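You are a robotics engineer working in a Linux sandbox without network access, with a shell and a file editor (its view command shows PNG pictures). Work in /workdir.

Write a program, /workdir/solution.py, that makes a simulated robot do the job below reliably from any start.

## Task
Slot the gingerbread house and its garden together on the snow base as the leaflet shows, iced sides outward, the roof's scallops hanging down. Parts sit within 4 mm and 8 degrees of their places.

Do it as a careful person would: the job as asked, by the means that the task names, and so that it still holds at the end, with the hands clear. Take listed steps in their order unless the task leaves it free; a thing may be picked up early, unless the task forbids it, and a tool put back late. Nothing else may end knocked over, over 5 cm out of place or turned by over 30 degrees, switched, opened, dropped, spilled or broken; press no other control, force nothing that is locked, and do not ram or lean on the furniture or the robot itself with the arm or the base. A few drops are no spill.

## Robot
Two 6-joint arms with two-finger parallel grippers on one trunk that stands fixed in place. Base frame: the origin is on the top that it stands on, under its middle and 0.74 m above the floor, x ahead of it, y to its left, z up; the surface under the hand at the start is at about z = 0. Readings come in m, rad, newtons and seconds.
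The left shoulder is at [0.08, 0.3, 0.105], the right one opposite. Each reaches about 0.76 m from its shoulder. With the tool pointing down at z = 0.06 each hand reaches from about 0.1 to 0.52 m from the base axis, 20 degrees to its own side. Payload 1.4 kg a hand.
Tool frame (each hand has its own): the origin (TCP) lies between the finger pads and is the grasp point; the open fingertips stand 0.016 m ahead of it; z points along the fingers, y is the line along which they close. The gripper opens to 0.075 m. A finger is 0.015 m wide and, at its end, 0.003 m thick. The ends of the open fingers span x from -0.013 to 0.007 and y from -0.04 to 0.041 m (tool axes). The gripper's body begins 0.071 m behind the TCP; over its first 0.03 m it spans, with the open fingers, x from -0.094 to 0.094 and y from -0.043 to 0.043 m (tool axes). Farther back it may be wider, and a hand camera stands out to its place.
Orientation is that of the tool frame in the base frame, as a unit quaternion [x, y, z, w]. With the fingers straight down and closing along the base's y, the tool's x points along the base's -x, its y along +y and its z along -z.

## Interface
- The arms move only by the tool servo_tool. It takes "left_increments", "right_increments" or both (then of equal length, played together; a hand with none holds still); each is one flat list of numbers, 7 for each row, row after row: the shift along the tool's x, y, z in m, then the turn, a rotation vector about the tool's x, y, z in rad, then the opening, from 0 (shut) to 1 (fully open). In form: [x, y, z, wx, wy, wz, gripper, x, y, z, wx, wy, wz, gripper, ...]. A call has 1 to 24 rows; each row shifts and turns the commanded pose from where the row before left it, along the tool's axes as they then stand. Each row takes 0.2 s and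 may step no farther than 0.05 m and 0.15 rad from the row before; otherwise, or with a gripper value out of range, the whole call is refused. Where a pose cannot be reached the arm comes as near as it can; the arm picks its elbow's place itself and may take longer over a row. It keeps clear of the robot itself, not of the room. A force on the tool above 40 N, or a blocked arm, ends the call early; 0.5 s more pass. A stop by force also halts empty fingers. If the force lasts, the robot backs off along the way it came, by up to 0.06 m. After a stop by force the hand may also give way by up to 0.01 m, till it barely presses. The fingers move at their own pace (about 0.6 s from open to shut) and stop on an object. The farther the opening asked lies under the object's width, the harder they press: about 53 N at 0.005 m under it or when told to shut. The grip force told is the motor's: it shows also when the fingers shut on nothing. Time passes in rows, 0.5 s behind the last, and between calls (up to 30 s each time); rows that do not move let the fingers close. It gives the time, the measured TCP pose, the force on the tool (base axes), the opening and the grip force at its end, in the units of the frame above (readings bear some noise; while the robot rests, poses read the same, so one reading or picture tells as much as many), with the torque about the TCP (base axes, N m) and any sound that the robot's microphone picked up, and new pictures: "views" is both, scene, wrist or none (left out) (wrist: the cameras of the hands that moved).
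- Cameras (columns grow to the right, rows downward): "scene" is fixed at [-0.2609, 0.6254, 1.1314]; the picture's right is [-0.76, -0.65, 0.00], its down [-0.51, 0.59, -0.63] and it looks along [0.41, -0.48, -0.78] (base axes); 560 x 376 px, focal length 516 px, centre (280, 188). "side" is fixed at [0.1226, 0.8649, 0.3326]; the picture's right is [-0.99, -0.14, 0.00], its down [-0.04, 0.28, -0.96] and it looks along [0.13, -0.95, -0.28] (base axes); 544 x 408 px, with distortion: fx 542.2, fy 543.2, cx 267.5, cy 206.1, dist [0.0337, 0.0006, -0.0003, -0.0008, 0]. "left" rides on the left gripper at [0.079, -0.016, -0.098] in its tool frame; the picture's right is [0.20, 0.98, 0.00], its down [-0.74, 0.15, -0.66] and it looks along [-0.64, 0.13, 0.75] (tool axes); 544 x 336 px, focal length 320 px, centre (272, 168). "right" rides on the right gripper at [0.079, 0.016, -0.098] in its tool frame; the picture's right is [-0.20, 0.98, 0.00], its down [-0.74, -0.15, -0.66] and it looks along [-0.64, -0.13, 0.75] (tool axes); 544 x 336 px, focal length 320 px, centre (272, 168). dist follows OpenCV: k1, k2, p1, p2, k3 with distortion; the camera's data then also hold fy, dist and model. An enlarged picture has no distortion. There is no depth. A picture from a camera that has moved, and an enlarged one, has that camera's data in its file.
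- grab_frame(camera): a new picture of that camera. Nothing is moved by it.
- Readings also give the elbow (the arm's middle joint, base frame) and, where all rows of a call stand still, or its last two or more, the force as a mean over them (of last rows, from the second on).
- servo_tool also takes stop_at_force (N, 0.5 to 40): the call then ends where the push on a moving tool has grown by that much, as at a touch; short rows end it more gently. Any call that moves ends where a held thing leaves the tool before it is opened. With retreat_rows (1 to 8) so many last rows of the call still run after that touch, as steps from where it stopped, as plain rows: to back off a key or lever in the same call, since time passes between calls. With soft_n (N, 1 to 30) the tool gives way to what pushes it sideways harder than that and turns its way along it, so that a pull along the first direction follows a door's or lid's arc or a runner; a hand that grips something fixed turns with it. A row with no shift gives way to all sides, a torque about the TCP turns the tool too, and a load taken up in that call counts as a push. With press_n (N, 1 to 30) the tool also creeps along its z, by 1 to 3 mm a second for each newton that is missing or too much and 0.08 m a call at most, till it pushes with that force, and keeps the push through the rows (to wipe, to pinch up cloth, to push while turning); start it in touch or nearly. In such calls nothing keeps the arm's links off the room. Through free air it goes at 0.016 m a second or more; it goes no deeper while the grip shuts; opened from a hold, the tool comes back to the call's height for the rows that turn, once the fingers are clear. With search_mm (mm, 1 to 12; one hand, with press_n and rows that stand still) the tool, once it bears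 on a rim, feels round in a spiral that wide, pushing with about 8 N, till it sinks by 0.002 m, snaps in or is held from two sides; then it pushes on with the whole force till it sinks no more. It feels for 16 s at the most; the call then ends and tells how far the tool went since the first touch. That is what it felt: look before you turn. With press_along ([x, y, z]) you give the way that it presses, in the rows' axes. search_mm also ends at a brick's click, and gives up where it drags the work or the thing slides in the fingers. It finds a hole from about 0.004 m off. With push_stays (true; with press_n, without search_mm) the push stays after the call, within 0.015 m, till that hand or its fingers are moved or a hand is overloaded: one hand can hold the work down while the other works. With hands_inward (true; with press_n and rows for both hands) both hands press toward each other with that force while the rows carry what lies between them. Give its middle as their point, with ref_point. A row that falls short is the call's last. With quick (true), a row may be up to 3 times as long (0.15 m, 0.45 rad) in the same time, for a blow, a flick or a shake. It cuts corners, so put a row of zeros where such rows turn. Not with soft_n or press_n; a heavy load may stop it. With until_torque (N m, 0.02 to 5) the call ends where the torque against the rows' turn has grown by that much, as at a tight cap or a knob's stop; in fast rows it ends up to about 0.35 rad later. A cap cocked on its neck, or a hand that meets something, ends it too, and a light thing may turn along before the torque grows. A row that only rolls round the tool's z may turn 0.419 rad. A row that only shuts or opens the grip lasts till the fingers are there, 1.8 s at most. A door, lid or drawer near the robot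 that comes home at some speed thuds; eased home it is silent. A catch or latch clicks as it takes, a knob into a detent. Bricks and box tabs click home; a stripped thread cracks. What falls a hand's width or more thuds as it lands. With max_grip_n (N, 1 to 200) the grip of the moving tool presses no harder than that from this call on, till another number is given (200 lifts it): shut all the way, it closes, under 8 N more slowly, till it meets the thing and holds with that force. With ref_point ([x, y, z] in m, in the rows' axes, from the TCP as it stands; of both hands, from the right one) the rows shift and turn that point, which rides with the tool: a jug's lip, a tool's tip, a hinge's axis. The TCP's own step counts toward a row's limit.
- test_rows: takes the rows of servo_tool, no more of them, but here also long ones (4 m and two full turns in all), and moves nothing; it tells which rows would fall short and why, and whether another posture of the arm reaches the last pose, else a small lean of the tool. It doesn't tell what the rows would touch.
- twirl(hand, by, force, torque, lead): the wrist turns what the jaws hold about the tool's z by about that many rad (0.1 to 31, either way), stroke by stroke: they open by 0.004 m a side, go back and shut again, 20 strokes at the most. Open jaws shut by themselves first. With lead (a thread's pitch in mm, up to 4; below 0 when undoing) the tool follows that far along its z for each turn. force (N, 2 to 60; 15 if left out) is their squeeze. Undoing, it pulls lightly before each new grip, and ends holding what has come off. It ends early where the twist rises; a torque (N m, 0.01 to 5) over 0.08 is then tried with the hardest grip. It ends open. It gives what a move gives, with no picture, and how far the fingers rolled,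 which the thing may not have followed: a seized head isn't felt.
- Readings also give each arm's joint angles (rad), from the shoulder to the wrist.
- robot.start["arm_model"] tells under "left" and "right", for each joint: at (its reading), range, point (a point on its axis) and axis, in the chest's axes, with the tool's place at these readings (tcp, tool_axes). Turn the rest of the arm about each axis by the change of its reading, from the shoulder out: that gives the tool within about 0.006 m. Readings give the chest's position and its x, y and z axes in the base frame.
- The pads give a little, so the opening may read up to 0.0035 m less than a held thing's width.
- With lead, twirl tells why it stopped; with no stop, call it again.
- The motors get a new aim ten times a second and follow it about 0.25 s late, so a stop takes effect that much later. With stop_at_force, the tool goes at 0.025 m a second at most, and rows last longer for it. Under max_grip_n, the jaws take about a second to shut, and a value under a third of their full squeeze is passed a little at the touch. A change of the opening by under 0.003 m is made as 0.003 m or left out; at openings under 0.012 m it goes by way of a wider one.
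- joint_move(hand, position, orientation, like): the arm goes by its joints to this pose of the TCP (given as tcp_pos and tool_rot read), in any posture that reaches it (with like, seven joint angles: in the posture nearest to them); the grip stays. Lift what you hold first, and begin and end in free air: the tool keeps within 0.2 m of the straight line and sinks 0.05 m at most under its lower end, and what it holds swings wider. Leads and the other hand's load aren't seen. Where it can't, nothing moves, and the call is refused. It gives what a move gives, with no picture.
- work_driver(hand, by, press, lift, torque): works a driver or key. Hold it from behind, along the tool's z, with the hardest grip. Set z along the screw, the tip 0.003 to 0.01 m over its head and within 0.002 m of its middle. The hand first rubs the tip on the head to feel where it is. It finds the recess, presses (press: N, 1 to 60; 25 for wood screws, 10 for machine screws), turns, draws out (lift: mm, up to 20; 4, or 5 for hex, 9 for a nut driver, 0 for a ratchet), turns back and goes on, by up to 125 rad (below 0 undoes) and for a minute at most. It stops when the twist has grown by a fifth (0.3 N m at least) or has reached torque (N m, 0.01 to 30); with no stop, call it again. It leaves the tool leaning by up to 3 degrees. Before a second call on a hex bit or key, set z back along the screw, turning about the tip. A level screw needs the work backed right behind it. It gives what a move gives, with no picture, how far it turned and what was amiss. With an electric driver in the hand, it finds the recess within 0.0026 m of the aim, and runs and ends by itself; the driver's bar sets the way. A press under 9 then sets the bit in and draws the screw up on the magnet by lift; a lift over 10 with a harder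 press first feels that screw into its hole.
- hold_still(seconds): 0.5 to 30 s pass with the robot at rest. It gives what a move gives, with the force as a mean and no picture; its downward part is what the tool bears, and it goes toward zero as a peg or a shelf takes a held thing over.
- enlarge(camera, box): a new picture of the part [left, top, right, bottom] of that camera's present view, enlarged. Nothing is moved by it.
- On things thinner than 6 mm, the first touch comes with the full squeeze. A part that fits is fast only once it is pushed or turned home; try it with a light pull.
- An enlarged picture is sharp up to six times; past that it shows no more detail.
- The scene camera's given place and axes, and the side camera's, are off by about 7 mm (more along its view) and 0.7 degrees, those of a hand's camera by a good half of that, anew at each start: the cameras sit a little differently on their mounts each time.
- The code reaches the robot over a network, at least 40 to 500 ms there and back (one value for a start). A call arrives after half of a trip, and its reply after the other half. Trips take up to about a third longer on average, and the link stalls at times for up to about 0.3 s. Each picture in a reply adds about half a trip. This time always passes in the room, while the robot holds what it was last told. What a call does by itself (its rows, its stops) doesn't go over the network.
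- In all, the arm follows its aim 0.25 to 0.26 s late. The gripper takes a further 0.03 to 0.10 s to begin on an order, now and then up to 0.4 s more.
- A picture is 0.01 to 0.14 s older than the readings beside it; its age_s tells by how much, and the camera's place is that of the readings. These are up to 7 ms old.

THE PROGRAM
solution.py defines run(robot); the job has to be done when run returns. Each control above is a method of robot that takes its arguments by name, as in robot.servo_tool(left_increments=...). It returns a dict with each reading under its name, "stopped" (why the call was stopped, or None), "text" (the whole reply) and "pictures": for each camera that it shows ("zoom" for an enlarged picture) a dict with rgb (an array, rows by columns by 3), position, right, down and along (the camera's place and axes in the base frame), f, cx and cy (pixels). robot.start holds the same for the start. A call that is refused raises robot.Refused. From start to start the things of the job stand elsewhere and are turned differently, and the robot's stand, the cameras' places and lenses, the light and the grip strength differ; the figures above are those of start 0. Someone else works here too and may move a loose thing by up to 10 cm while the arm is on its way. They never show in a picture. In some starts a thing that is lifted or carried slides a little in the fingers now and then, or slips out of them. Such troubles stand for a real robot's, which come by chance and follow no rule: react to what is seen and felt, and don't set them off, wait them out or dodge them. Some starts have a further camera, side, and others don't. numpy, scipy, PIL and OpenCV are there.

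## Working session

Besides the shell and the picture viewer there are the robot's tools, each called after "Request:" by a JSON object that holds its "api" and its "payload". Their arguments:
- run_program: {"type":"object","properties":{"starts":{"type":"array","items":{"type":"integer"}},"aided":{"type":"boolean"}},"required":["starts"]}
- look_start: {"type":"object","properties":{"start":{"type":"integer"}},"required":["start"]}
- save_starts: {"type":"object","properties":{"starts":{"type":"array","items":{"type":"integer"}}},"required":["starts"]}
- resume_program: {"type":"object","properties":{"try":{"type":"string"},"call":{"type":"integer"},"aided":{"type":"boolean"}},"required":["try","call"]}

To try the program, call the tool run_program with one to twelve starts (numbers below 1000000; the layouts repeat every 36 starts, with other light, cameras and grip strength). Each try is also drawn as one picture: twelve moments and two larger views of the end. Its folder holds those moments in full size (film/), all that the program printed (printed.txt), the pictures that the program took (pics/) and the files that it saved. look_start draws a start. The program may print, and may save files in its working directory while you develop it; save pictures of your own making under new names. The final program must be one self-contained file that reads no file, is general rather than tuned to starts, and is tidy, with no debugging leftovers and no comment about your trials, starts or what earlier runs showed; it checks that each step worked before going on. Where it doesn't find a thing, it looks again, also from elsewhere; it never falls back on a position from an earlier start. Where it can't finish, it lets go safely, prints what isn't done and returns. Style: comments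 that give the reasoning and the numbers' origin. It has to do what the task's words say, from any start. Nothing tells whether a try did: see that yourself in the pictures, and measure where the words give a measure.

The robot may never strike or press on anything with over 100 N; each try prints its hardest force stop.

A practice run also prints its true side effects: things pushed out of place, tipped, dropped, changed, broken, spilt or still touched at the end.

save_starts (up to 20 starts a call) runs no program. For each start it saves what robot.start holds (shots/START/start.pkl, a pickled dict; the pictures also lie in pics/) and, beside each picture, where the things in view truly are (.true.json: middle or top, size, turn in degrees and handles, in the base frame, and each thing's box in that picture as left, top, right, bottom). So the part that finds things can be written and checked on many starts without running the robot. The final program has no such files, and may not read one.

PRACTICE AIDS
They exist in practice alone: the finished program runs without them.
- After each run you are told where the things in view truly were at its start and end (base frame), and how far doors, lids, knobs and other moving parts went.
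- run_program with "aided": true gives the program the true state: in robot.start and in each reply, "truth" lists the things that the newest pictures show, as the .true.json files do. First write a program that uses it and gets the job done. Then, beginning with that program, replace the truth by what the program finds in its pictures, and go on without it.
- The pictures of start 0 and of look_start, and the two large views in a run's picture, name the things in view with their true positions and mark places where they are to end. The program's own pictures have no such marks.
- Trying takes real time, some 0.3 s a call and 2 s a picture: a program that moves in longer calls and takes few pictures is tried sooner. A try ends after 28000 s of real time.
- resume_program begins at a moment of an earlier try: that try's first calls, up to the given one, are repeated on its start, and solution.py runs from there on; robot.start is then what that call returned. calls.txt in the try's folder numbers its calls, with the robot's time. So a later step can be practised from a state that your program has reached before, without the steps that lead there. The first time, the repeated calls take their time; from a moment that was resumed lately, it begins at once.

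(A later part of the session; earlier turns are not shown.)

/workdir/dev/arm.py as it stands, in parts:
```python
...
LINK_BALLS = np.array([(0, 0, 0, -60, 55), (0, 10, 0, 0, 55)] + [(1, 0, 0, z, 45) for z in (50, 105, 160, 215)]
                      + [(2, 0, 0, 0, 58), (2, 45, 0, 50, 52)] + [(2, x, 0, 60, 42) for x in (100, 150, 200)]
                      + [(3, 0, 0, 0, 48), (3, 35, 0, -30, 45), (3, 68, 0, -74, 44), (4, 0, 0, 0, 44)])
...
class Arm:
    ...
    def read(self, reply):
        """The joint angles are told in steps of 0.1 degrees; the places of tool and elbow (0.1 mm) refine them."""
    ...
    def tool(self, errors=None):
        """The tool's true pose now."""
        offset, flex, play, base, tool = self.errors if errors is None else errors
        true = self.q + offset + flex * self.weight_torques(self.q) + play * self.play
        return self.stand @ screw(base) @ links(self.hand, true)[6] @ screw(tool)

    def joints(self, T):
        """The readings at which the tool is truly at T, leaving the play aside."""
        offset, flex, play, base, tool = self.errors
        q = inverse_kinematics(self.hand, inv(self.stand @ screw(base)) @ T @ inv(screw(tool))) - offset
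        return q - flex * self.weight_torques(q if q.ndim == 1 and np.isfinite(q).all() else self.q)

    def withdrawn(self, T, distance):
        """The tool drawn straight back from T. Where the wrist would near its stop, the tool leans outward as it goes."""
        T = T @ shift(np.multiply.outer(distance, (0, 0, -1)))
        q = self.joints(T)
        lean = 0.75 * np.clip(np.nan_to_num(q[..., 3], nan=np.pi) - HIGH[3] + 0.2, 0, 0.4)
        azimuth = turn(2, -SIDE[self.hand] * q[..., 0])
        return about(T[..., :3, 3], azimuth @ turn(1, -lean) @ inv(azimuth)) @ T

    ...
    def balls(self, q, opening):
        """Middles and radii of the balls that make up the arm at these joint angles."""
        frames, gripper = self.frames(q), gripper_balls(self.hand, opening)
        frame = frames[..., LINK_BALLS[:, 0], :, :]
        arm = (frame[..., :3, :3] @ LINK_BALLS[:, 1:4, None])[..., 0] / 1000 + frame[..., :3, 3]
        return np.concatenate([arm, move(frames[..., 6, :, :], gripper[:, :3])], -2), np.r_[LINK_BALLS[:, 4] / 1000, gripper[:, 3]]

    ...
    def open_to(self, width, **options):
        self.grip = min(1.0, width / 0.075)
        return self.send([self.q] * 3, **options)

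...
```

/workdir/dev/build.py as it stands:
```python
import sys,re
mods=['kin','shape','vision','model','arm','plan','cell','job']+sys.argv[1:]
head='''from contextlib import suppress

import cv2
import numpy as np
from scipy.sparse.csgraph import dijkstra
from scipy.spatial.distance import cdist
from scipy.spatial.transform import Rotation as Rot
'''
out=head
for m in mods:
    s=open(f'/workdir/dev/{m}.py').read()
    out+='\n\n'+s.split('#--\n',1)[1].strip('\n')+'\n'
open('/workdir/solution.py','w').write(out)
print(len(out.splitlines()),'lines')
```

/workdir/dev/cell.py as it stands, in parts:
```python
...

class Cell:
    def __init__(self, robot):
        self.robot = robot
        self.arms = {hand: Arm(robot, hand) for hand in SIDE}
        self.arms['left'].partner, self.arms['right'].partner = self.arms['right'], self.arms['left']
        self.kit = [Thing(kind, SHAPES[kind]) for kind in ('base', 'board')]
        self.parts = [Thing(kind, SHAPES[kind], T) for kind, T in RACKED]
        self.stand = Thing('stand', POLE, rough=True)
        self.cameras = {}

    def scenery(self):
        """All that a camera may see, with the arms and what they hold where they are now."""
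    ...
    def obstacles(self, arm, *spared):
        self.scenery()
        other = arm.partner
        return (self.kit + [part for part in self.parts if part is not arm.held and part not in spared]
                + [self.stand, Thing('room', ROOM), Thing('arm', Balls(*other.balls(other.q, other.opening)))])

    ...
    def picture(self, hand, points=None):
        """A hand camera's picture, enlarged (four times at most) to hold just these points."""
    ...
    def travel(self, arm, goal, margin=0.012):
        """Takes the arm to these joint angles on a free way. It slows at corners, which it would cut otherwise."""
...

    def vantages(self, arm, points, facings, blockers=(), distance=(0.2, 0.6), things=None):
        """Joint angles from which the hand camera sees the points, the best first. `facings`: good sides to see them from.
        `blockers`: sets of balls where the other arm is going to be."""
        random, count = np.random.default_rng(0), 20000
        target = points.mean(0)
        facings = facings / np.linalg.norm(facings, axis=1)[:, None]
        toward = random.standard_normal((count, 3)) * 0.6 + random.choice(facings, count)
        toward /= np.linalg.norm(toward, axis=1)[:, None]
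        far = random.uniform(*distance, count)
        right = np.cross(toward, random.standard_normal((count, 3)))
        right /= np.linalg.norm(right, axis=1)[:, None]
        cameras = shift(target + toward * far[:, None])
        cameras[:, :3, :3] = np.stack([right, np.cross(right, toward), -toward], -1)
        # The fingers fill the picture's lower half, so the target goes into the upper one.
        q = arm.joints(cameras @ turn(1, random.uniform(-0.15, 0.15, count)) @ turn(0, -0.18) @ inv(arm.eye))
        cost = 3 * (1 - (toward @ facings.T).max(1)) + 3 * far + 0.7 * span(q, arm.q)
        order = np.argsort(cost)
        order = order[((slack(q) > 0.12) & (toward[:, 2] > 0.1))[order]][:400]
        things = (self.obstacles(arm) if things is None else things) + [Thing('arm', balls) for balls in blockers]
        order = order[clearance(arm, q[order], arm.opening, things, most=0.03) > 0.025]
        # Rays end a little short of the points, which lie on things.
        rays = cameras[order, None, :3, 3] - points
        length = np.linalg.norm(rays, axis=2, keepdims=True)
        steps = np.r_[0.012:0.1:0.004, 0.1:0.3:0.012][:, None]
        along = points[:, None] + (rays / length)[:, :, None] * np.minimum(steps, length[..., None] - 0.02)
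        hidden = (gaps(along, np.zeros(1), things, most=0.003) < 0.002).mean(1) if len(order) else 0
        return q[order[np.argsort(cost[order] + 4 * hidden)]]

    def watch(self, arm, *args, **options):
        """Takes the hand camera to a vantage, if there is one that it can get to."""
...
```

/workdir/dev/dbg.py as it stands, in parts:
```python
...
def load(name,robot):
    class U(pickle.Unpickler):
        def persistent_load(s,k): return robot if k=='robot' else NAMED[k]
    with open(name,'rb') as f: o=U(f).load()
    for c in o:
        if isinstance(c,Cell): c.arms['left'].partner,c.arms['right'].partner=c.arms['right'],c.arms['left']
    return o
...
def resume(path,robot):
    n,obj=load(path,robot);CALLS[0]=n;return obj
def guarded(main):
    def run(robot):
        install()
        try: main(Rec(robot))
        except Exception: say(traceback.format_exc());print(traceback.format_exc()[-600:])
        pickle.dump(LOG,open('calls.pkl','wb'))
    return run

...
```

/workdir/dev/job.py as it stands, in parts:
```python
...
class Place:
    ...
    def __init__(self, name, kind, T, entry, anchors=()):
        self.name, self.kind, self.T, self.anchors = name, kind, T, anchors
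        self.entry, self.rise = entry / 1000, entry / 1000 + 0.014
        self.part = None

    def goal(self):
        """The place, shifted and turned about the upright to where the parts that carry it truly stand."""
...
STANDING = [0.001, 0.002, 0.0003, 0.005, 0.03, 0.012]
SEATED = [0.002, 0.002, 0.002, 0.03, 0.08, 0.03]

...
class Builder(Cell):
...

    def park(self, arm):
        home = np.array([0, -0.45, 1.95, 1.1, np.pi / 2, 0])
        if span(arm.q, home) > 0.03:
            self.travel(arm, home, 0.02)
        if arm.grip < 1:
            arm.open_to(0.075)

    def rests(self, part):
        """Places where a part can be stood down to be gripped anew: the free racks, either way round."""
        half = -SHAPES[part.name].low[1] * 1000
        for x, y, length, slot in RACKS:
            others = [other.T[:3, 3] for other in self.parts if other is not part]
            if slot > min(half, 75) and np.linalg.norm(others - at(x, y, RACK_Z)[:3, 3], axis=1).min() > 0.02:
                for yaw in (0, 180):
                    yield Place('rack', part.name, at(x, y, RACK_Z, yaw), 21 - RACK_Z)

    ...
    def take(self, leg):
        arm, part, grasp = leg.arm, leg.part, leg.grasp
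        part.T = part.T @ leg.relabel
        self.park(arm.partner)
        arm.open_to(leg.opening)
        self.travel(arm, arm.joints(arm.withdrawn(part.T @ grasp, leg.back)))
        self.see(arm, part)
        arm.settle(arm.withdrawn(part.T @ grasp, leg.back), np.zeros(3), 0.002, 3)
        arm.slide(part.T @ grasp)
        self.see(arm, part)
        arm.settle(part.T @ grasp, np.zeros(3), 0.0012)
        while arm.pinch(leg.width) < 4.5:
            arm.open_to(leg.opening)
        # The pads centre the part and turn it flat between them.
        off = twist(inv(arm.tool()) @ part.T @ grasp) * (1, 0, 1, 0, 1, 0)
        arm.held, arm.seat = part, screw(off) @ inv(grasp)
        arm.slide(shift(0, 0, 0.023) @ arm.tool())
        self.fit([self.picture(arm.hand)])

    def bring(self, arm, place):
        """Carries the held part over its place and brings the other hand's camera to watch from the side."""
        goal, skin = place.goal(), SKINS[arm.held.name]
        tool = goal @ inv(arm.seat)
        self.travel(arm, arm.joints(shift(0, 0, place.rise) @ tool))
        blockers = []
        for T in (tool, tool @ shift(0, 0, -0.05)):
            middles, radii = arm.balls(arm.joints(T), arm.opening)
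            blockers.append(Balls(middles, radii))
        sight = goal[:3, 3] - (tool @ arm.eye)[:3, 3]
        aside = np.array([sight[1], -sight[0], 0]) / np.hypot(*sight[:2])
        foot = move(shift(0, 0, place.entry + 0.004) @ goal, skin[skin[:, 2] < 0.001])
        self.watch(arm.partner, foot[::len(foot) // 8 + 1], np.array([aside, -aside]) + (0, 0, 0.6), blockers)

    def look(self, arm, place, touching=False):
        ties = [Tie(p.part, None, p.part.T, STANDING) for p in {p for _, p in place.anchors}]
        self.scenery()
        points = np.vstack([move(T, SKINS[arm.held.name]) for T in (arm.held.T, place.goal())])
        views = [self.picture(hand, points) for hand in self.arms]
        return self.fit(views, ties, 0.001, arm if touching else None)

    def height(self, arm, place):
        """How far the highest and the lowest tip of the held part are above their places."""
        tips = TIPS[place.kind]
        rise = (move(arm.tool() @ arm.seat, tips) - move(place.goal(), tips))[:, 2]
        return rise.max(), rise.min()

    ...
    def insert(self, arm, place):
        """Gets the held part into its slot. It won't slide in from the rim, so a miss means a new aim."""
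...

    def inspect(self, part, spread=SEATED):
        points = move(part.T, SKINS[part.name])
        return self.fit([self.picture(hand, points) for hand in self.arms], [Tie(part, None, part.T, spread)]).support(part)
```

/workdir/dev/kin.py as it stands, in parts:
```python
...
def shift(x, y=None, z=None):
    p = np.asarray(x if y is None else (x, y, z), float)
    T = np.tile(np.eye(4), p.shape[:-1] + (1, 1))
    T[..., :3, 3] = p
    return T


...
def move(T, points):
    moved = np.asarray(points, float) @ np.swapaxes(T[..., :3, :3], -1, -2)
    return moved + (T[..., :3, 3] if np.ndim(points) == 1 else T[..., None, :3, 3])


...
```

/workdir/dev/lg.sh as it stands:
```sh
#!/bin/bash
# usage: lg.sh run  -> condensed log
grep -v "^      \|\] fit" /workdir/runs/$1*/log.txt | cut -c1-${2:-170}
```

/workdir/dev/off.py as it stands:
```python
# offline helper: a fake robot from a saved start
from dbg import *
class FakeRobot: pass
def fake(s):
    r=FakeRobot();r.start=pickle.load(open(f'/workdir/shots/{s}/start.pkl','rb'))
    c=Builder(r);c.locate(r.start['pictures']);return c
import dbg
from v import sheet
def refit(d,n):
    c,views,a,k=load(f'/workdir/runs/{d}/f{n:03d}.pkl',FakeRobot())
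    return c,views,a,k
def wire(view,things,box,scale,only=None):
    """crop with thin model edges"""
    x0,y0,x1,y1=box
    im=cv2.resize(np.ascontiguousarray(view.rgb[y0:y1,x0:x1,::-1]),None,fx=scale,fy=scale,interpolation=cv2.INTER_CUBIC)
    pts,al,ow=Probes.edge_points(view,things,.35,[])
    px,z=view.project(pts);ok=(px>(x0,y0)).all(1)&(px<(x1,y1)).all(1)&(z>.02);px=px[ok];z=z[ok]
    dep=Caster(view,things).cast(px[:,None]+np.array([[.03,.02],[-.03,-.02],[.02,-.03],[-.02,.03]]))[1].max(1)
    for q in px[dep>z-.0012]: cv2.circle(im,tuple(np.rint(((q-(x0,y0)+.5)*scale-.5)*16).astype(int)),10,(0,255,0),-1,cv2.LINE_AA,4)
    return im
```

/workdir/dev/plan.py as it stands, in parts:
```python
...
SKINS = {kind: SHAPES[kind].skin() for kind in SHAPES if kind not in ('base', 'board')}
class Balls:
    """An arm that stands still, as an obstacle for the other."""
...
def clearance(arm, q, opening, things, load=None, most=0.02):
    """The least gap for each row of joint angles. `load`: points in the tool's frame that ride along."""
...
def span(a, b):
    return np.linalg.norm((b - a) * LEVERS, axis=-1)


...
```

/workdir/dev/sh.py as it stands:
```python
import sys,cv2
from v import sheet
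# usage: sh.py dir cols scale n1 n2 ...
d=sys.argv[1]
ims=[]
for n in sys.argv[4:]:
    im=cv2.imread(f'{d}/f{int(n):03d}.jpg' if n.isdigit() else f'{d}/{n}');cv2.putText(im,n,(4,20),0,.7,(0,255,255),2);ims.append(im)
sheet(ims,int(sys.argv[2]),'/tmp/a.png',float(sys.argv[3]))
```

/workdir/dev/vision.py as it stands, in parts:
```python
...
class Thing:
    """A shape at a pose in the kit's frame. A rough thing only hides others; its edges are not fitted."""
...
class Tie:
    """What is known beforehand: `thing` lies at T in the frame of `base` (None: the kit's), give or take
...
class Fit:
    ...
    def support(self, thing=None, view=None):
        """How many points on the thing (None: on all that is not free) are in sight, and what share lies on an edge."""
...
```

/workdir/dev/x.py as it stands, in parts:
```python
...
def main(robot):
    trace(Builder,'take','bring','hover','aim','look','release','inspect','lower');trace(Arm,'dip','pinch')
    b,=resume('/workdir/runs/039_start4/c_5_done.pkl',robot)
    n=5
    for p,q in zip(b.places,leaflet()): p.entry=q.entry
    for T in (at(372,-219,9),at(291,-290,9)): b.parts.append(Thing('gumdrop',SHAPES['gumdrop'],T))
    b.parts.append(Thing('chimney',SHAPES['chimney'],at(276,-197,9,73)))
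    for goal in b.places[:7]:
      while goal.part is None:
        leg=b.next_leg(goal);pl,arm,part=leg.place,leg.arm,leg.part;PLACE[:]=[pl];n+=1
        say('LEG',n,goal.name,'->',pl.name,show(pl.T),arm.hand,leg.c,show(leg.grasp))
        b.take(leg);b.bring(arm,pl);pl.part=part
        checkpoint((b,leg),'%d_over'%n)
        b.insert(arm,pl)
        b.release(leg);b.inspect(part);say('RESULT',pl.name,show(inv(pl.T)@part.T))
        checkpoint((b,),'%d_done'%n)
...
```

Request:
{"api": "resume_program", "payload": {"try": "039_start4", "call": 294}}

```text
start 4: the program ran to its end; ended at 565 s after 44 calls; force stops 0; side effects: none; picture: runs/040_start4/film.png
truly, at the start (base frame, m): gingerbread side wall middle [0.24, 0.25, 0.047], turned -90.0 degrees; gingerbread side wall middle [0.31, 0.25, 0.047], turned -90.0 degrees; gingerbread door gable middle [0.4, -0.2, 0.071], turned -90.0 degrees; gingerbread window gable middle [0.475, -0.2, 0.071], turned -90.0 degrees; gingerbread roof panel middle [0.39, 0.25, 0.045], turned -90.0 degrees; gingerbread roof panel middle [0.465, 0.25, 0.045], turned -90.0 degrees; gingerbread ridge strip middle [0.3, 0.392, 0.026], turned -90.0 degrees; gingerbread chimney middle [0.276, -0.197, 0.027], turned 73.0 degrees; gumdrop middle [0.372, -0.219, 0.02], turned -154.0 degrees; peppermint stick middle [0.385, -0.345, 0.042], turned -90.0 degrees; gingerbread fence middle [0.24, -0.155, 0.03], turned -90.0 degrees; gumdrop middle [0.291, -0.29, 0.02], turned -116.0 degrees; peppermint stick middle [0.455, -0.345, 0.042], turned -90.0 degrees; gingerbread fence middle [0.24, -0.245, 0.03], turned -90.0 degrees; gingerbread fir tree middle [0.32, -0.155, 0.05], turned -90.0 degrees; gingerbread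 man middle [0.32, -0.24, 0.047], turned -90.0 degrees
truly, at the end (base frame, m): gingerbread side wall middle [0.395, -0.021, 0.052], turned 0.0 degrees; gingerbread side wall middle [0.394, 0.069, 0.052], turned -180.0 degrees; gingerbread door gable middle [0.343, 0.024, 0.086], turned -89.0 degrees; gingerbread window gable middle [0.447, 0.024, 0.086], turned 90.0 degrees; gingerbread roof panel middle [0.24, 0.251, 0.045], turned -90.0 degrees; gingerbread roof panel middle [0.465, 0.25, 0.045], turned -90.0 degrees; gingerbread ridge strip middle [0.3, 0.392, 0.026], turned -90.0 degrees; gumdrop middle [0.372, -0.219, 0.02], turned -154.0 degrees; peppermint stick middle [0.385, -0.345, 0.042], turned -90.0 degrees; gumdrop middle [0.291, -0.29, 0.02], turned -117.0 degrees; peppermint stick middle [0.455, -0.345, 0.042], turned -90.0 degrees; gingerbread fir tree middle [0.32, -0.155, 0.05], turned -90.0 degrees; gingerbread man middle [0.32, -0.24, 0.047], turned -90.0 degrees; snow base middle [0.35, 0.025, 0.018], turned -90.0 degrees; blue pastry board middle [0.355, 0.025, 0.014], turned -90.0 degrees; gingerbread house leaflet middle [0.617, 0.038, 0.133], turned -88.0 degrees
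ol(), T, count), **options)
           ~~~~~~~~~~^^^^^^^^^^^^^^^^^^^^^^^^^^^^^^^^^^^^^^^^^^^
  File "solution.py", line 944, in trace
    return self.follow(steps, **options)
           ~~~~~~~~~~~^^^^^^^^^^^^^^^^^^
  File "solution.py", line 927, in follow
    return self.send(commands, **options)
           ~~~~~~~~~^^^^^^^^^^^^^^^^^^^^^
  File "solution.py", line 906, in send
    return self.play_rows(rows, **options)
           ~~~~~~~~~~~~~~^^^^^^^^^^^^^^^^^
  File "solution.py", line 915, in play_rows
    raise Stopped(reply['stopped'] or 'out of reach')
<run_path>.Stopped: out of reach
```

```bash
cd /workdir; dev/lg.sh 040 130 | grep -v "aim (0)" | sed 's/  > //; s/left tips//; s/right tips//' | grep -v "^  " | tail -32; cat > /tmp/t3.py <<'E'
import pickle,numpy as np
np.set_printoptions(precision=1,suppress=True,linewidth=200)
LOG=pickle.load(open('/workdir/runs/040_start4/calls.pkl','rb'))
for n,name,k,r in LOG[-5:]:
    if name=='servo_tool': print(n,[(a,len(b)//7) for a,b in k.items()],np.degrees(np.delete(r['right_joint angles'],2)),r['stopped'])
print(r['text'][:700])
E
python3 /tmp/t3.py
```

```text
[294 177] LEG 6 left roof -> rack [240. 250.  12.] [0. 0. 0.] left 4086 [-0. -0. 55.] [-180.    0.  -90.]
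[305 207] pinch (1) left tcp [390.4 249.1  66.5] [-179.8    0.   -90.1] open 6.8 F6.3 6.3
[307 210] take (13)  [147.2  -0.2  21.  147.3  -0.2  21.1] rot [ 0.   0.3 -0. ] F5.7 f[-0.3 -0.4 -1.7] 
[308 217] bring (1)  [-1.7  0.4 24.2 -1.6  0.4 24.1] rot [-0.1 -0.  -0. ] F5.9 f[2.4 1.3 0.8] 
[308 217] CHECKPOINT 6_over call 308
[311 222] hover (3)  [-0.3  0.6 16.5  0.1  0.6 16.6] rot [ 0.1 -0.3 -0.2] F6.6 f[-0.5 -1.4 -0.2] 
[313 224] look (2)  [-0.3  0.6 16.4  0.1  0.6 16.6] rot [ 0.1 -0.3 -0.2] F6.6 f[-0.5 -1.4 -0.2] 
[317 232] aim (4)  [ 3.2 -0.5 16.6  3.3 -0.5 16.4] rot [-0.2 -0.9 -0. ] F6.1 f[0.8 0.5 0. ] 
[319 233] look (2)  [ 3.1 -0.5 16.7  3.2 -0.5 16.4] rot [-0.2 -0.9 -0. ] F6.1 f[0.8 0.5 0. ] 
[320 235] aim (1)  [ 3.4 -0.3 16.6  3.5 -0.3 16.4] rot [-0.1 -1.  -0.1] F6.7 f[ 0.2  0.7 -0.8] 
[321 238] dip (1)  [-1.1 -0.1  1.7 -0.9 -0.1  1.9] rot [ 0.1  3.6 -0.1] F6.1 f[-1.3  0.7 -0.8] 
[323 240] look (2)  [-1.1 -0.1  1.7 -1.  -0.1  1.9] rot [ 0.1  3.6 -0.1] F6.1 f[-1.3  0.7 -0.8] 
[326 247] look (2)  [0.9 0.6 0.6 0.8 0.6 0.6] rot [-0.  -0.6  0. ] F5.7 f[2.5 0.9 0.7] 
[326 247] lower (3)  [0.9 0.6 0.6 0.8 0.6 0.6] rot [-0.  -0.6  0. ] F5.7 f[2.5 0.9 0.7] True
[328 254] release (2) left tcp [239.1 250.4 102.9] [-179.1    0.3  -90. ] open 20.9 F0.0 
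[330 255] inspect (2)  (95, 0.9052631578947369)
[330 255] RESULT rack [0.7 0.6 0.7] [-0.  -1.   0.2]
[330 255] CHECKPOINT 6_done call 330
[330 257] LEG 7 left roof -> left roof [395.   89.6  82.2] [  0.  45. -90.] right 4595 [-0.   1.1 58.9] [180.  45. -90.]
[338 275] Traceback (most recent call last):
<run_path>.Stopped: out of reach

334 [('right_increments', 24)] [ 45.2  14.7  86.   42.7  78.9 -13.2] None
335 [('right_increments', 15)] [ 66.1  34.3  73.   32.8  73.3 -20. ] None
337 [('right_increments', 1)] [ 66.2  34.4  72.6  32.9  73.1 -20.2] None
338 [('right_increments', 12)] [ 67.2  39.4  68.9  31.3  73.5 -19.3] None
t: 565.2
left_tcp_pos: [0.29, 0.3026, 0.1918]
left_tool_rot: [-0.004, 0.963, 0.0, 0.271]
left_wrist_force: [-0.3, -0.9, 0.4]
left_wrist_torque: [0.02, -0.02, 0.02]
left_opening: 0.075
left_finger_force: 0.0
left_joint angles: [-0.014, -0.461, 0.0, 1.957, 1.098, 1.566, -0.005]
left_elbow: [-0.037, 0.299, 0.3421]
right_tcp_pos: [0.2469, 0.2302, 0.0809]
right_tool_rot: [0.673, -0.643, -0.262, -0.257]
right_wrist_force: [-2.0, -5.0, -1.2]
right_wrist_torque: [-0.1, 0.03, 0.05]
right_opening: 0.0209
right_finger_force: 0.1
right_joint angles: [1.173, 0.688, 0.0, 1.203, 0.546, 1.283, -0.337]
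right_elbow: [0.1329, -0.1273, 0.309]
right hand out of reach, approached as far as the arm can: row 9 (row
```

```bash
cd /workdir; cat > /tmp/t3.py <<'E'
import pickle,numpy as np
LOG=pickle.load(open('/workdir/runs/040_start4/calls.pkl','rb'))
print(LOG[-1][3]['text'][640:])
E
python3 /tmp/t3.py; ls runs/040_start4/film | tail -3
```

```text
d out of reach, approached as far as the arm can: row 9 (row 9: the arm would meet the other arm; short by 0.004 m and 0.0 rad)
right joints allow a turn about the tool's z of: [0.0, -1.745]
chest position: [0.0003, 0.0002, 0.105]
chest axes: [[1.0, 0.0, 0.0], [0.0, 1.0, 0.0], [0.0, 0.0, 1.0]]
09_521s.png
10_550s.png
11_565s.png
```

```bash
cd /workdir/dev; cat > /tmp/t2.py <<'E'
import sys;sys.path.insert(0,'/workdir/dev')
from off import *
import glob
c,=load('/workdir/runs/040_start4/c_6_done.pkl',FakeRobot())[1]
L,R=c.arms['left'],c.arms['right']
for a in (L,R): a.errors=a.errors*0;a.stand=np.eye(4)
def gap(r):
    L.read(r);R.read(r)
    (a,ra),(b,rb)=L.balls(L.q,L.opening),R.balls(R.q,R.opening)
    D=cdist(a,b)-ra[:,None]-rb;i,j=np.unravel_index(D.argmin(),D.shape);return round(D.min()*1e3),i,j,a[i]*1e3,b[j]*1e3
LOG=pickle.load(open('/workdir/runs/040_start4/calls.pkl','rb'))
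print(gap(LOG[-1][3]),len(LINK_BALLS))
out=[]
for f in glob.glob('/workdir/runs/03[1789]*/calls.pkl')+['/workdir/runs/040_start4/calls.pkl']:
    for n,name,k,r in pickle.load(open(f,'rb')):
        if name=='servo_tool': out.append((*gap(r),f[14:17],n))
seen=set()
for o in sorted(out,key=lambda o:o[0]):
    if (o[1],o[2]) not in seen and len(seen)<8: print(o);seen.add((o[1],o[2]))
E
python3 /tmp/t2.py
```

```text
(2, np.int64(110), np.int64(15), array([274.9, 255.4, 204.5]), array([268.8, 231.4, 195. ])) 15
(2, np.int64(110), np.int64(15), array([274.9, 255.4, 204.5]), array([268.8, 231.4, 195. ]), '040', 338)
(8, np.int64(186), np.int64(16), array([256.6, 266.6, 232.3]), array([249.6, 234.2, 227.5]), '038', 146)
(11, np.int64(154), np.int64(15), array([264.1, 245.9, 222.5]), array([269.3, 211.3, 214.7]), '040', 337)
(27, np.int64(13), np.int64(13), array([442.9,  17.1, 291.7]), array([405.2, -91.5, 302.8]), '031', 46)
(44, np.int64(49), np.int64(34), array([436.8,  24. , 128.2]), array([411.5, -12.6, 130.2]), '039', 227)
(47, np.int64(37), np.int64(34), array([440.8,  23.1, 140.3]), array([411.3, -12.4, 130.2]), '039', 224)
(48, np.int64(37), np.int64(54), array([437. ,  25.1, 151. ]), array([403.3,  -8. , 140.8]), '039', 203)
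(49, np.int64(73), np.int64(34), array([433.6,  28.3, 114.3]), array([411.5, -12.5, 130.2]), '039', 233)
```

View /workdir/runs/040_start4/film/11_565s.png

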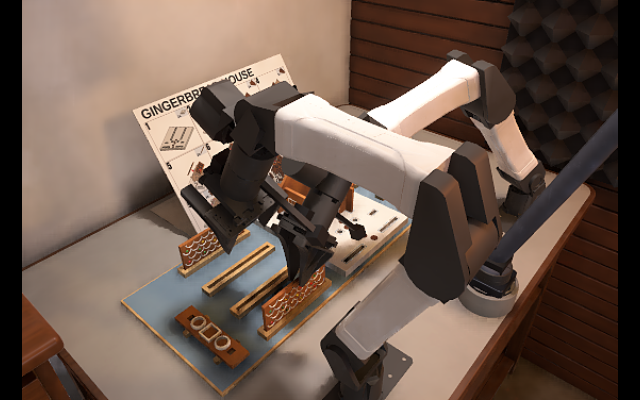

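```bash
cd /workdir/dev; python3 - <<'E'
s=open('cell.py').read()
s=s.replace('''    def vantages(self, arm, points, facings, blockers=(), distance=(0.2, 0.6), things=None):
        """Joint angles from which the hand camera sees the points, the best first. `facings`: good sides to see them from.
        `blockers`: sets of balls where the other arm is going to be."""''','''    def needs(self, arm, poses):
        """The room that an arm is going to take at these poses of its tool."""
        return [Thing('arm', Balls(*arm.balls(arm.joints(T), arm.opening))) for T in poses]

    def park(self, arm, blockers=()):
        """Draws the arm in, and swings it out or up where the other arm needs the room. Its fingers open, out of the view."""
        gap = clearance(arm, PARKED, 0.075, self.obstacles(arm) + list(blockers), most=0.05)
        home = PARKED[gap.round(3).argmax()]
        if span(arm.q, home) > 0.03:
            self.travel(arm, home, 0.02)
        if arm.grip < 1:
            arm.open_to(0.075)

    def vantages(self, arm, points, facings, blockers=(), distance=(0.2, 0.6)):
        """Joint angles from which the hand camera sees the points, the best first. `facings`: good sides to see them from."""''')
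s=s.replace("things = (self.obstacles(arm) if things is None else things) + [Thing('arm', balls) for balls in blockers]","things = self.obstacles(arm) + list(blockers)")
s=s.replace('''

class Cell:''','''PARKED = np.array([(swing, -0.45, elbow, 1.1, np.pi / 2, 0) for swing in (0, -0.3, -0.6) for elbow in (1.95, 1.45)])


class Cell:''',1)
open('cell.py','w').write(s)
s=open('job.py').read()
a=s.index('    def park(self');b=s.index('    def rests(self')
s=s[:a]+s[b:]
s=s.replace('''        self.park(arm.partner)
''','''        ends = [T @ grasp for T in (part.T, leg.place.goal())]
        self.park(arm.partner, self.needs(arm, ends + [arm.withdrawn(T, leg.back) for T in ends]))
''')
s=s.replace('''    def bring(self, arm, place):''','''    def bring(self, leg):''').replace('''        goal, skin = place.goal(), SKINS[arm.held.name]
''','''        arm, place = leg.arm, leg.place
        goal, skin = place.goal(), SKINS[arm.held.name]
''').replace('''        blockers = []
        for T in (tool, tool @ shift(0, 0, -0.05)):
            middles, radii = arm.balls(arm.joints(T), arm.opening)
            blockers.append(Balls(middles, radii))
''','''        blockers = self.needs(arm, [tool, arm.withdrawn(tool, leg.back)])
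''')
open('job.py','w').write(s)
E
sed -i "s#039_start4/c_5_done#040_start4/c_6_done#; s/n=5/n=6/; /p.entry=q.entry/d; /b.parts.append/d; s/b.bring(arm,pl)/b.bring(leg)/" x.py; python3 build.py dbg x; cat x.py
```

```text
1659 lines
from dbg import *
#--
def main(robot):
    trace(Builder,'take','bring','hover','aim','look','release','inspect','lower');trace(Arm,'dip','pinch')
    b,=resume('/workdir/runs/040_start4/c_6_done.pkl',robot)
    n=6
    for goal in b.places[:7]:
      while goal.part is None:
        leg=b.next_leg(goal);pl,arm,part=leg.place,leg.arm,leg.part;PLACE[:]=[pl];n+=1
        say('LEG',n,goal.name,'->',pl.name,show(pl.T),arm.hand,leg.c,show(leg.grasp))
        b.take(leg);b.bring(leg);pl.part=part
        checkpoint((b,leg),'%d_over'%n)
        b.insert(arm,pl)
        b.release(leg);b.inspect(part);say('RESULT',pl.name,show(inv(pl.T)@part.T))
        checkpoint((b,),'%d_done'%n)
run=guarded(main)
```

Request:
{"api": "resume_program", "payload": {"try": "040_start4", "call": 330}}

```text
start 4: the program ran to its end; ended at 750 s after 127 calls; force stops 0; side effects: none; picture: runs/041_start4/film.png
truly, at the start (base frame, m): gingerbread side wall middle [0.24, 0.25, 0.047], turned -90.0 degrees; gingerbread side wall middle [0.31, 0.25, 0.047], turned -90.0 degrees; gingerbread door gable middle [0.4, -0.2, 0.071], turned -90.0 degrees; gingerbread window gable middle [0.475, -0.2, 0.071], turned -90.0 degrees; gingerbread roof panel middle [0.39, 0.25, 0.045], turned -90.0 degrees; gingerbread roof panel middle [0.465, 0.25, 0.045], turned -90.0 degrees; gingerbread ridge strip middle [0.3, 0.392, 0.026], turned -90.0 degrees; gingerbread chimney middle [0.276, -0.197, 0.027], turned 73.0 degrees; gumdrop middle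 [0.372, -0.219, 0.02], turned -154.0 degrees; peppermint stick middle [0.385, -0.345, 0.042], turned -90.0 degrees; gingerbread fence middle [0.24, -0.155, 0.03], turned -90.0 degrees; gumdrop middle [0.291, -0.29, 0.02], turned -116.0 degrees; peppermint stick middle [0.455, -0.345, 0.042], turned -90.0 degrees; gingerbread fence middle [0.24, -0.245, 0.03], turned -90.0 degrees; gingerbread fir tree middle [0.32, -0.155, 0.05], turned -90.0 degrees; gingerbread man middle [0.32, -0.24, 0.047], turned -90.0 degrees
truly, at the end (base frame, m): gingerbread side wall middle [0.395, -0.021, 0.052], turned 0.0 degrees; gingerbread side wall middle [0.394, 0.069, 0.052], turned -180.0 degrees; gingerbread door gable middle [0.343, 0.024, 0.086], turned -89.0 degrees; gingerbread window gable middle [0.447, 0.024, 0.086], turned 91.0 degrees; gingerbread roof panel middle [0.394, 0.065, 0.106], turned 180.0 degrees; gingerbread roof panel middle [0.396, -0.017, 0.106], turned 0.0 degrees; gingerbread ridge strip middle [0.395, 0.024, 0.14], turned -90.0 degrees; gingerbread chimney middle [0.276, -0.197, 0.027], turned 73.0 degrees; peppermint stick middle [0.385, -0.345, 0.042], turned -90.0 degrees; gingerbread fence middle [0.24, -0.155, 0.03], turned -90.0 degrees; gumdrop middle [0.291, -0.29, 0.02], turned -117.0 degrees; peppermint stick middle [0.455, -0.345, 0.042], turned -90.0 degrees; gingerbread fence middle [0.24, -0.245, 0.03], turned -90.0 degrees; gingerbread fir tree middle [0.32, -0.155, 0.05], turned -90.0 degrees; gingerbread man middle [0.32, -0.24, 0.047], turned -90.0 degrees; snow base middle [0.35, 0.025, 0.018], turned -90.0 degrees
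```

```bash
cd /workdir; dev/lg.sh 041 130 | grep -v "aim (0)\|CHECK" | sed 's/  > //; s/left tips//; s/right tips//' | cut -c1-110; grep "^      " runs/041_start4/log.txt | cut -c7-70 | tail -14; ls runs/041_start4/f*.jpg | tail -1
```

```text
[330 72] LEG 7 left roof -> left roof [395.   89.6  82.2] [  0.  45. -90.] right 4595 [-0.   1.1 58.9] [180.  
[342 94] pinch (1) right tcp [239.1 250.8  71.4] [-179.6   44.8  -89.7] open 6.8 F4.5 4.5
[344 98] take (14)  [-103.7  105.4  -55.9 -207.7  209.4  -59.5] rot [-36.6 -33.6  85.7] F5.0 f[ 0.5 -2.5 -1.9]
[348 119] bring (4)  [-2.1 -2.1  7.6 -2.1 -2.   6. ] rot [-0.9  0.9  0.1] F5.1 f[2.7 1.9 0.2] 
[353 127] hover (5)  [-0.9 -1.7  3.8 -0.9 -1.7  2.8] rot [-0.7  0.6 -0. ] F4.7 f[0.6 0.4 0.4] 
[355 130] look (2)  [ 1.3 -2.3  3.7  1.3 -4.4  4.8] rot [-1.  -0.6 -1.1] F4.7 f[0.6 0.4 0.4] 
[360 142] aim (5)  [0.2 0.3 6.3 0.2 0.4 8.3] rot [-0.4 -1.1  0. ] F5.4 f[-0.3  0.3 -0.6] 
[362 144] look (2)  [0.1 0.3 6.5 0.1 0.1 8.4] rot [-0.3 -1.  -0.1] F5.4 f[-0.3  0.3 -0.6] 
[363 148] dip (1)  [ 0.3  0.4 -0.2  0.3  0.2  0.7] rot [-0.9 -0.5 -0.1] F4.5 f[-1.3 -2.   2.2] 
[365 150] look (2)  [-0.2  0.4  0.2 -0.2  0.7  0.7] rot [-0.9 -0.3  0.1] F4.5 f[-1.3 -2.   2.2] 
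[365 150] lower (0)  [-0.2  0.4  0.2 -0.2  0.7  0.7] rot [-0.9 -0.3  0.1] F4.5 f[-1.3 -2.   2.2] True
[367 156] release (2) right tcp [362.8  24.7 150.2] [125.3  30.6 145.1] open 20.9 F0.0 
[369 157] inspect (2)  (559, 0.7137745974955277)
[369 157] RESULT left roof [ 1.  -1.3  2.3] [ 0.  -0.4  0.2]
[369 158] LEG 8 right roof -> right roof [395.  -39.6  82.2] [-0. 45. 90.] left 4619 [ 0.   1.8 60.8] [180.  1
[385 181] pinch (1) left tcp [465.6 251.7  73.9] [179.5  15.   89.8] open 7.0 F1.5 1.5
[387 186] pinch (1) left tcp [465.6 251.7  73.4] [179.6  15.   89.8] open 6.8 F5.7 5.7
[389 190] take (20)  [ 16.2 239.  -49.  120.4 343.  -48.5] rot [ 35.2 -34.8 -85.2] F5.0 f[-5.5  0.8 -2.3] 
[393 214] bring (4)  [-1.9  3.1  7.7 -1.9  3.3  9.2] rot [ 0.8  0.8 -0.1] F5.2 f[0.7 1.3 0.9] 
[397 219] hover (4)  [-0.8  1.1  5.2 -0.8  1.2  5.6] rot [ 0.3  0.2 -0.1] F4.8 f[-1.  -0.2 -0.3] 
[399 221] look (2)  [0.1 1.8 4.9 0.1 1.3 5.1] rot [0.6 0.1 0.3] F4.8 f[-1.  -0.2 -0.3] 
[406 238] aim (7)  [-0.1 -0.2  7.  -0.1 -0.1  6.9] rot [ 0.  -0.  -0.1] F5.5 f[ 0.6 -1.   0.3] 
[408 241] look (2)  [ 0.  -0.1  6.7  0.  -0.2  6.7] rot [ 0.2 -0.   0. ] F5.5 f[ 0.6 -1.   0.3] 
[409 244] dip (1)  [ 0.   0.   0.4  0.  -0.1  1.6] rot [0.5 0.6 0. ] F6.1 f[-1.7  1.7  1.7] 
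[411 247] look (2)  [-0.2  0.2  0.6 -0.2  0.4  1.5] rot [ 0.5  0.5 -0.1] F6.1 f[-1.7  1.7  1.7] 
[411 247] lower (0)  [-0.2  0.2  0.6 -0.2  0.4  1.5] rot [ 0.5  0.5 -0.1] F6.1 f[-1.7  1.7  1.7] True
[413 255] release (2) left tcp [385.7  24.5 148.5] [-134.4    9.9 -169.5] open 20.9 F0.2 
[415 257] inspect (2)  (567, 0.7266313932980599)
[415 257] RESULT right roof [-2.   0.5 -0.6] [-0.1 -0.5  0.4]
[415 257] LEG 9 ridge -> ridge [395.   25.  133.3] [0. 0. 0.] left 481 [-6.5  0.  15.3] [-180.   30. -180.]
[427 282] pinch (1) left tcp [293.7 391.8  33.2] [-179.7   29.8 -179.8] open 35.9 F4.4 4.4
[429 285] pinch (1) left tcp [293.5 391.8  32.8] [-179.7   29.7 -179.8] open 35.9 F5.5 5.5
[431 289] take (16)  [-94.2 368.5 -92.7 -94.2 369.3 -92.2] rot [-0.2 -0.2  0.4] F5.7 f[-0.5  0.4 -2.3] 
[436 315] bring (5)  [-0.8  0.8 24.  -0.9  0.4 22.5] rot [ 0.2  0.8 -0.3] F6.0 f[-2.3  4.2 -3.6] 
[440 321] hover (4)  [-0.7  0.5 18.3 -0.7  0.5 18. ] rot [ 0.   0.1 -0. ] F5.3 f[ 0.1 -0.2  0. ] 
[442 323] look (2)  [-0.7  0.7 18.5 -0.7  0.6 18. ] rot [-0.2  0.3 -0.1] F5.3 f[ 0.1 -0.2  0. ] 
[444 326] look (2)  [-0.5  0.7 18.5 -0.5  0.6 18. ] rot [-0.4  0.3 -0.1] F5.3 f[ 0.1 -0.2  0. ] 
[445 330] dip (1)  [ 0.3  0.2 10.1  0.2  0.1  7.9] rot [ 0.5  1.2 -0. ] F5.1 f[-0.8  0.8  1.7] 
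[447 333] look (2)  [-0.3  0.  10.1 -0.3 -0.4  8.2] rot [ 0.6  1.  -0.2] F5.1 f[-0.8  0.8  1.7] 
[450 343] look (2)  [-0.8  1.6  1.9 -0.8  1.   1.6] rot [ 0.   0.2 -0.3] F5.0 f[ 3.2 -3.3  3.1] 
[453 350] look (2)  [-1.8  1.3  1.1 -1.8  0.6  0.9] rot [ 0.1  0.1 -0.4] F5.1 f[ 1.4 -0.5  4.4] 
[453 350] lower (6)  [-1.8  1.3  1.1 -1.8  0.6  0.9] rot [ 0.1  0.1 -0.4] F5.1 f[ 1.4 -0.5  4.4] True
[455 357] release (2) left tcp [371.3  24.3 171.1] [178.9  29.4 179.3] open 49.7 F0.0 
[457 359] inspect (2)  (936, 0.7072649572649573)
[457 359] RESULT ridge [-1.1 -2.4  0.4] [-0.6  0.   0.2]
ridge 809 0.68 at [393.9  22.4 152.9] [-0.3  0.3 -0.1] sd [0.1 0
window 63 0.27 at [445.8  22.6  27.3] [  0.   -0.6 179.8] sd [0.
door 56 0.41 at [342.8  22.2  28. ] [-0.3 -0.6  0.2] sd [0.8 0.7
ridge 805 0.68 at [393.9  22.4 152.9] [-0.4  0.3 -0.1] sd [0.1 0
window 42 0.40 at [446.1  23.   27.3] [  0.1  -0.5 180. ] sd [ 0
door 42 0.36 at [342.7  22.3  28. ] [-0.3 -0.4  0.2] sd [ 0.8  0
ridge 834 0.66 at [394.6  21.5 143.9] [0.7 1.1 0.1] sd [0.1 0.1 
window 31 0.71 at [446.3  23.   27.4] [  0.1  -0.3 180. ] sd [0.
door 58 0.50 at [342.7  22.   28. ] [-0.3 -0.5  0.2] sd [0.8 0.6
ridge 792 0.65 at [393.6  22.7 136.2] [0.  0.3 0.1] sd [0.1 0.1 
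window 31 0.52 at [446.6  23.1  27.6] [   0.1   -0.3 -180. ] sd 
door 55 0.40 at [342.6  21.7  28.2] [-0.4  0.5 -0.3] sd [0.7 0.6
ridge 790 0.63 at [393.5  22.7 136.2] [ 0.1 -0.   0.2] sd [0.1 0
ridge 936 0.71 at [393.9  22.6 133.7] [-0.6  0.   0.2] sd [0.1 0
runs/041_start4/f023.jpg
```

```bash
cd /workdir; for r in 039 041; do grep "^      \(window\|door\)" runs/${r}_start4/log.txt | cut -c7-110 | awk '{print}' | tail -n +1 | grep -v "seat d" | cut -c1-100; echo; done | head -50; cd dev; python3 sh.py ../runs/041_start4 1 0.62 5 13 19 
```

```text
window 299 0.74 at [446.1  23.8  27.2] [  0.    0.  179.8] sd [0.3 0.3 0.2 2.9 3.3 2.4]
door 127 0.80 at [ 399.9 -199.3   12. ] [-0.1  0.1  0.1] sd [0.3 1.6 0.2 4.8 4.3 2.7]
door 144 0.52 at [ 399.7 -199.3   12. ] [-0.1  0.2  0.1] sd [0.3 1.8 0.3 4.9 5.  2.5]
door 583 0.70 at [342.1  23.8  27.3] [ 0.  -0.1  1. ] sd [0.2 0.1 0.1 1.4 3.9 2.7]

window 47 0.49 at [446.1  23.5  27.2] [  0.1  -0.1 180. ] sd [ 0.8  0.4  0.2  3.8 10.9  7.6]
door 144 0.52 at [342.5  23.4  27.4] [0.  0.  1.1] sd [0.5 0.4 0.2 2.7 7.6 4.4]
window 28 0.54 at [446.1  23.5  27.1] [  0.1   0.  180. ] sd [ 0.8  0.7  0.3  4.5 17.4 10.7]
door 176 0.53 at [343.   23.   27.4] [-0.1 -0.4  1.2] sd [0.5 0.4 0.2 2.6 6.8 4.2]
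window 46 0.63 at [446.4  23.1  27.1] [  0.1  -0.  179.8] sd [ 0.8  0.5  0.2  3.7 10.   6.4]
door 135 0.63 at [342.7  22.9  27.5] [-0.2 -0.1  1. ] sd [0.6 0.4 0.2 3.  6.5 4.9]
window 102 0.49 at [446.   23.1  27.2] [  0.1  -0.5 179.6] sd [0.5 0.3 0.2 3.  5.3 6.3]
door 210 0.55 at [342.7  23.   27.7] [-0.2 -0.3  0.3] sd [0.3 0.4 0.1 3.3 2.8 3.6]
window 88 0.57 at [445.8  23.   27.3] [  0.   -0.6 179.6] sd [0.5 0.3 0.2 2.8 5.2 6. ]
door 212 0.55 at [342.7  22.8  27.8] [-0.3 -0.4  0.1] sd [0.3 0.4 0.1 3.3 2.7 3.5]
window 120 0.58 at [445.8  22.9  27.3] [ -0.   -0.7 179.7] sd [0.5 0.3 0.2 2.9 5.1 5.6]
door 221 0.52 at [343.1  22.6  27.9] [-0.3 -0.6 -0.1] sd [0.3 0.4 0.2 3.1 3.3 3.6]
window 60 0.30 at [445.7  22.8  27.3] [  0.   -0.6 179.7] sd [ 0.9  0.4  0.2  4.7  8.8 10.7]
door 55 0.44 at [342.8  22.2  28. ] [-0.3 -0.4  0.1] sd [0.7 0.7 0.3 4.7 7.8 6.1]
window 63 0.27 at [445.8  22.6  27.3] [  0.   -0.6 179.8] sd [0.9 0.4 0.2 4.5 8.5 9.7]
door 56 0.41 at [342.8  22.2  28. ] [-0.3 -0.6  0.2] sd [0.8 0.7 0.3 4.7 8.1 5.7]
window 42 0.40 at [446.1  23.   27.3] [  0.1  -0.5 180. ] sd [ 0.9  0.4  0.3  4.5 10.5  9.1]
door 42 0.36 at [342.7  22.3  28. ] [-0.3 -0.4  0.2] sd [ 0.8  0.7  0.3  4.7 12.1  7.3]
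window 31 0.71 at [446.3  23.   27.4] [  0.1  -0.3 180. ] sd [0.8 0.3 0.2 4.2 7.6 9. ]
door 58 0.50 at [342.7  22.   28. ] [-0.3 -0.5  0.2] sd [0.8 0.6 0.2 4.7 7.4 6.7]
window 31 0.52 at [446.6  23.1  27.6] [   0.1   -0.3 -180. ] sd [0.8 0.3 0.2 4.3 7.8 8.3]
door 55 0.40 at [342.6  21.7  28.2] [-0.4  0.5 -0.3] sd [0.7 0.6 0.2 4.7 7.5 7.1]
```

View /tmp/a.png

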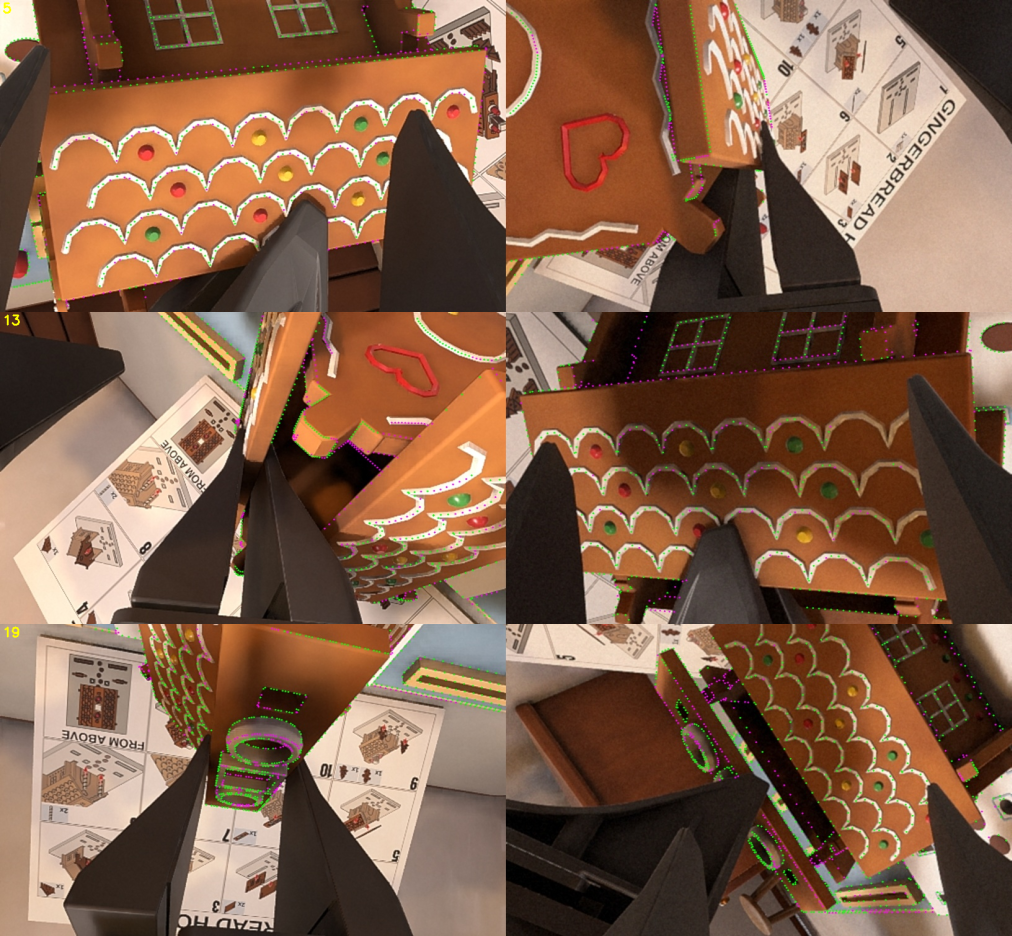

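```bash
cd /workdir/dev; python3 - <<'E'
s=open('job.py').read()
a=s.index('    def look(self');b=s.index('    def height(self')
s=s[:a]+'''    def pictures(self, arm, points):
        """The working hand's view, and the other's: whole, to tell where it is, and enlarged."""
        views = [self.picture(arm.hand), self.picture(arm.partner.hand, points)]
        return views + [self.picture(arm.partner.hand)] * (views[1].f > 1.1 * arm.partner.lens['f'])

    def look(self, arm, place, touching=False):
        self.scenery()
        points = np.vstack([move(T, SKINS[arm.held.name]) for T in (arm.held.T, place.goal())])
        return self.fit(self.pictures(arm, points), place.ties(), 0.001, arm if touching else None)

'''+s[b:]
a=s.index('    def inspect(self')
s=s[:a]+'''    def inspect(self, leg):
        part, place = leg.part, leg.place
        fit = self.fit(self.pictures(leg.arm, move(part.T, SKINS[part.name])), [Tie(part, None, part.T, SEATED)] + place.ties())
        for seen in [place] + [anchor for _, anchor in place.anchors]:
            seen.seen = seen.part.T
        return fit.support(part)
'''
s=s.replace('''        self.part = None

''','''        self.part = self.seen = None

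    def ties(self):
        """The parts that carry this place may have been nudged since they were last inspected."""
        return [Tie(place.part, None, place.seen, NUDGED) for place in dict.fromkeys(place for _, place in self.anchors)]

''')
s=s.replace('''SEATED = [''','''NUDGED = [0.0008, 0.0008, 0.0003, 0.005, 0.015, 0.01]
SEATED = [''')
s=s.replace("        return views + [self.picture(arm.partner.hand)] * (views[1].f > 1.1 * arm.partner.lens['f'])\n","        return views + [self.picture(arm.partner.hand)] if views[1].f > 1.1 * arm.partner.lens['f'] else views\n")
open('job.py','w').write(s)
E
cat > x.py <<'E'
from dbg import *
#--
def main(robot):
    b,=resume('/workdir/runs/041_start4/c_9_done.pkl',robot)
    L,R=b.arms['left'],b.arms['right']
    b.park(L)
    for part in (b.parts[-2],b.parts[-1],b.parts[11]):
        pts=move(part.T,SKINS[part.name])
        for f in ((-1,0,.25),(0,-1,.25),(0,0,1)):
            if b.watch(R,pts[::len(pts)//6],np.array([f],float),distance=(.14,.3)):
                b.fit([b.picture('right')])
                b.fit([b.picture('right',pts),b.picture('right')],[Tie(part,None,part.T,[.002,.002,.0002,.001,.001,.05])])
run=guarded(main)
E
python3 build.py dbg x
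```

```text
1667 lines
```

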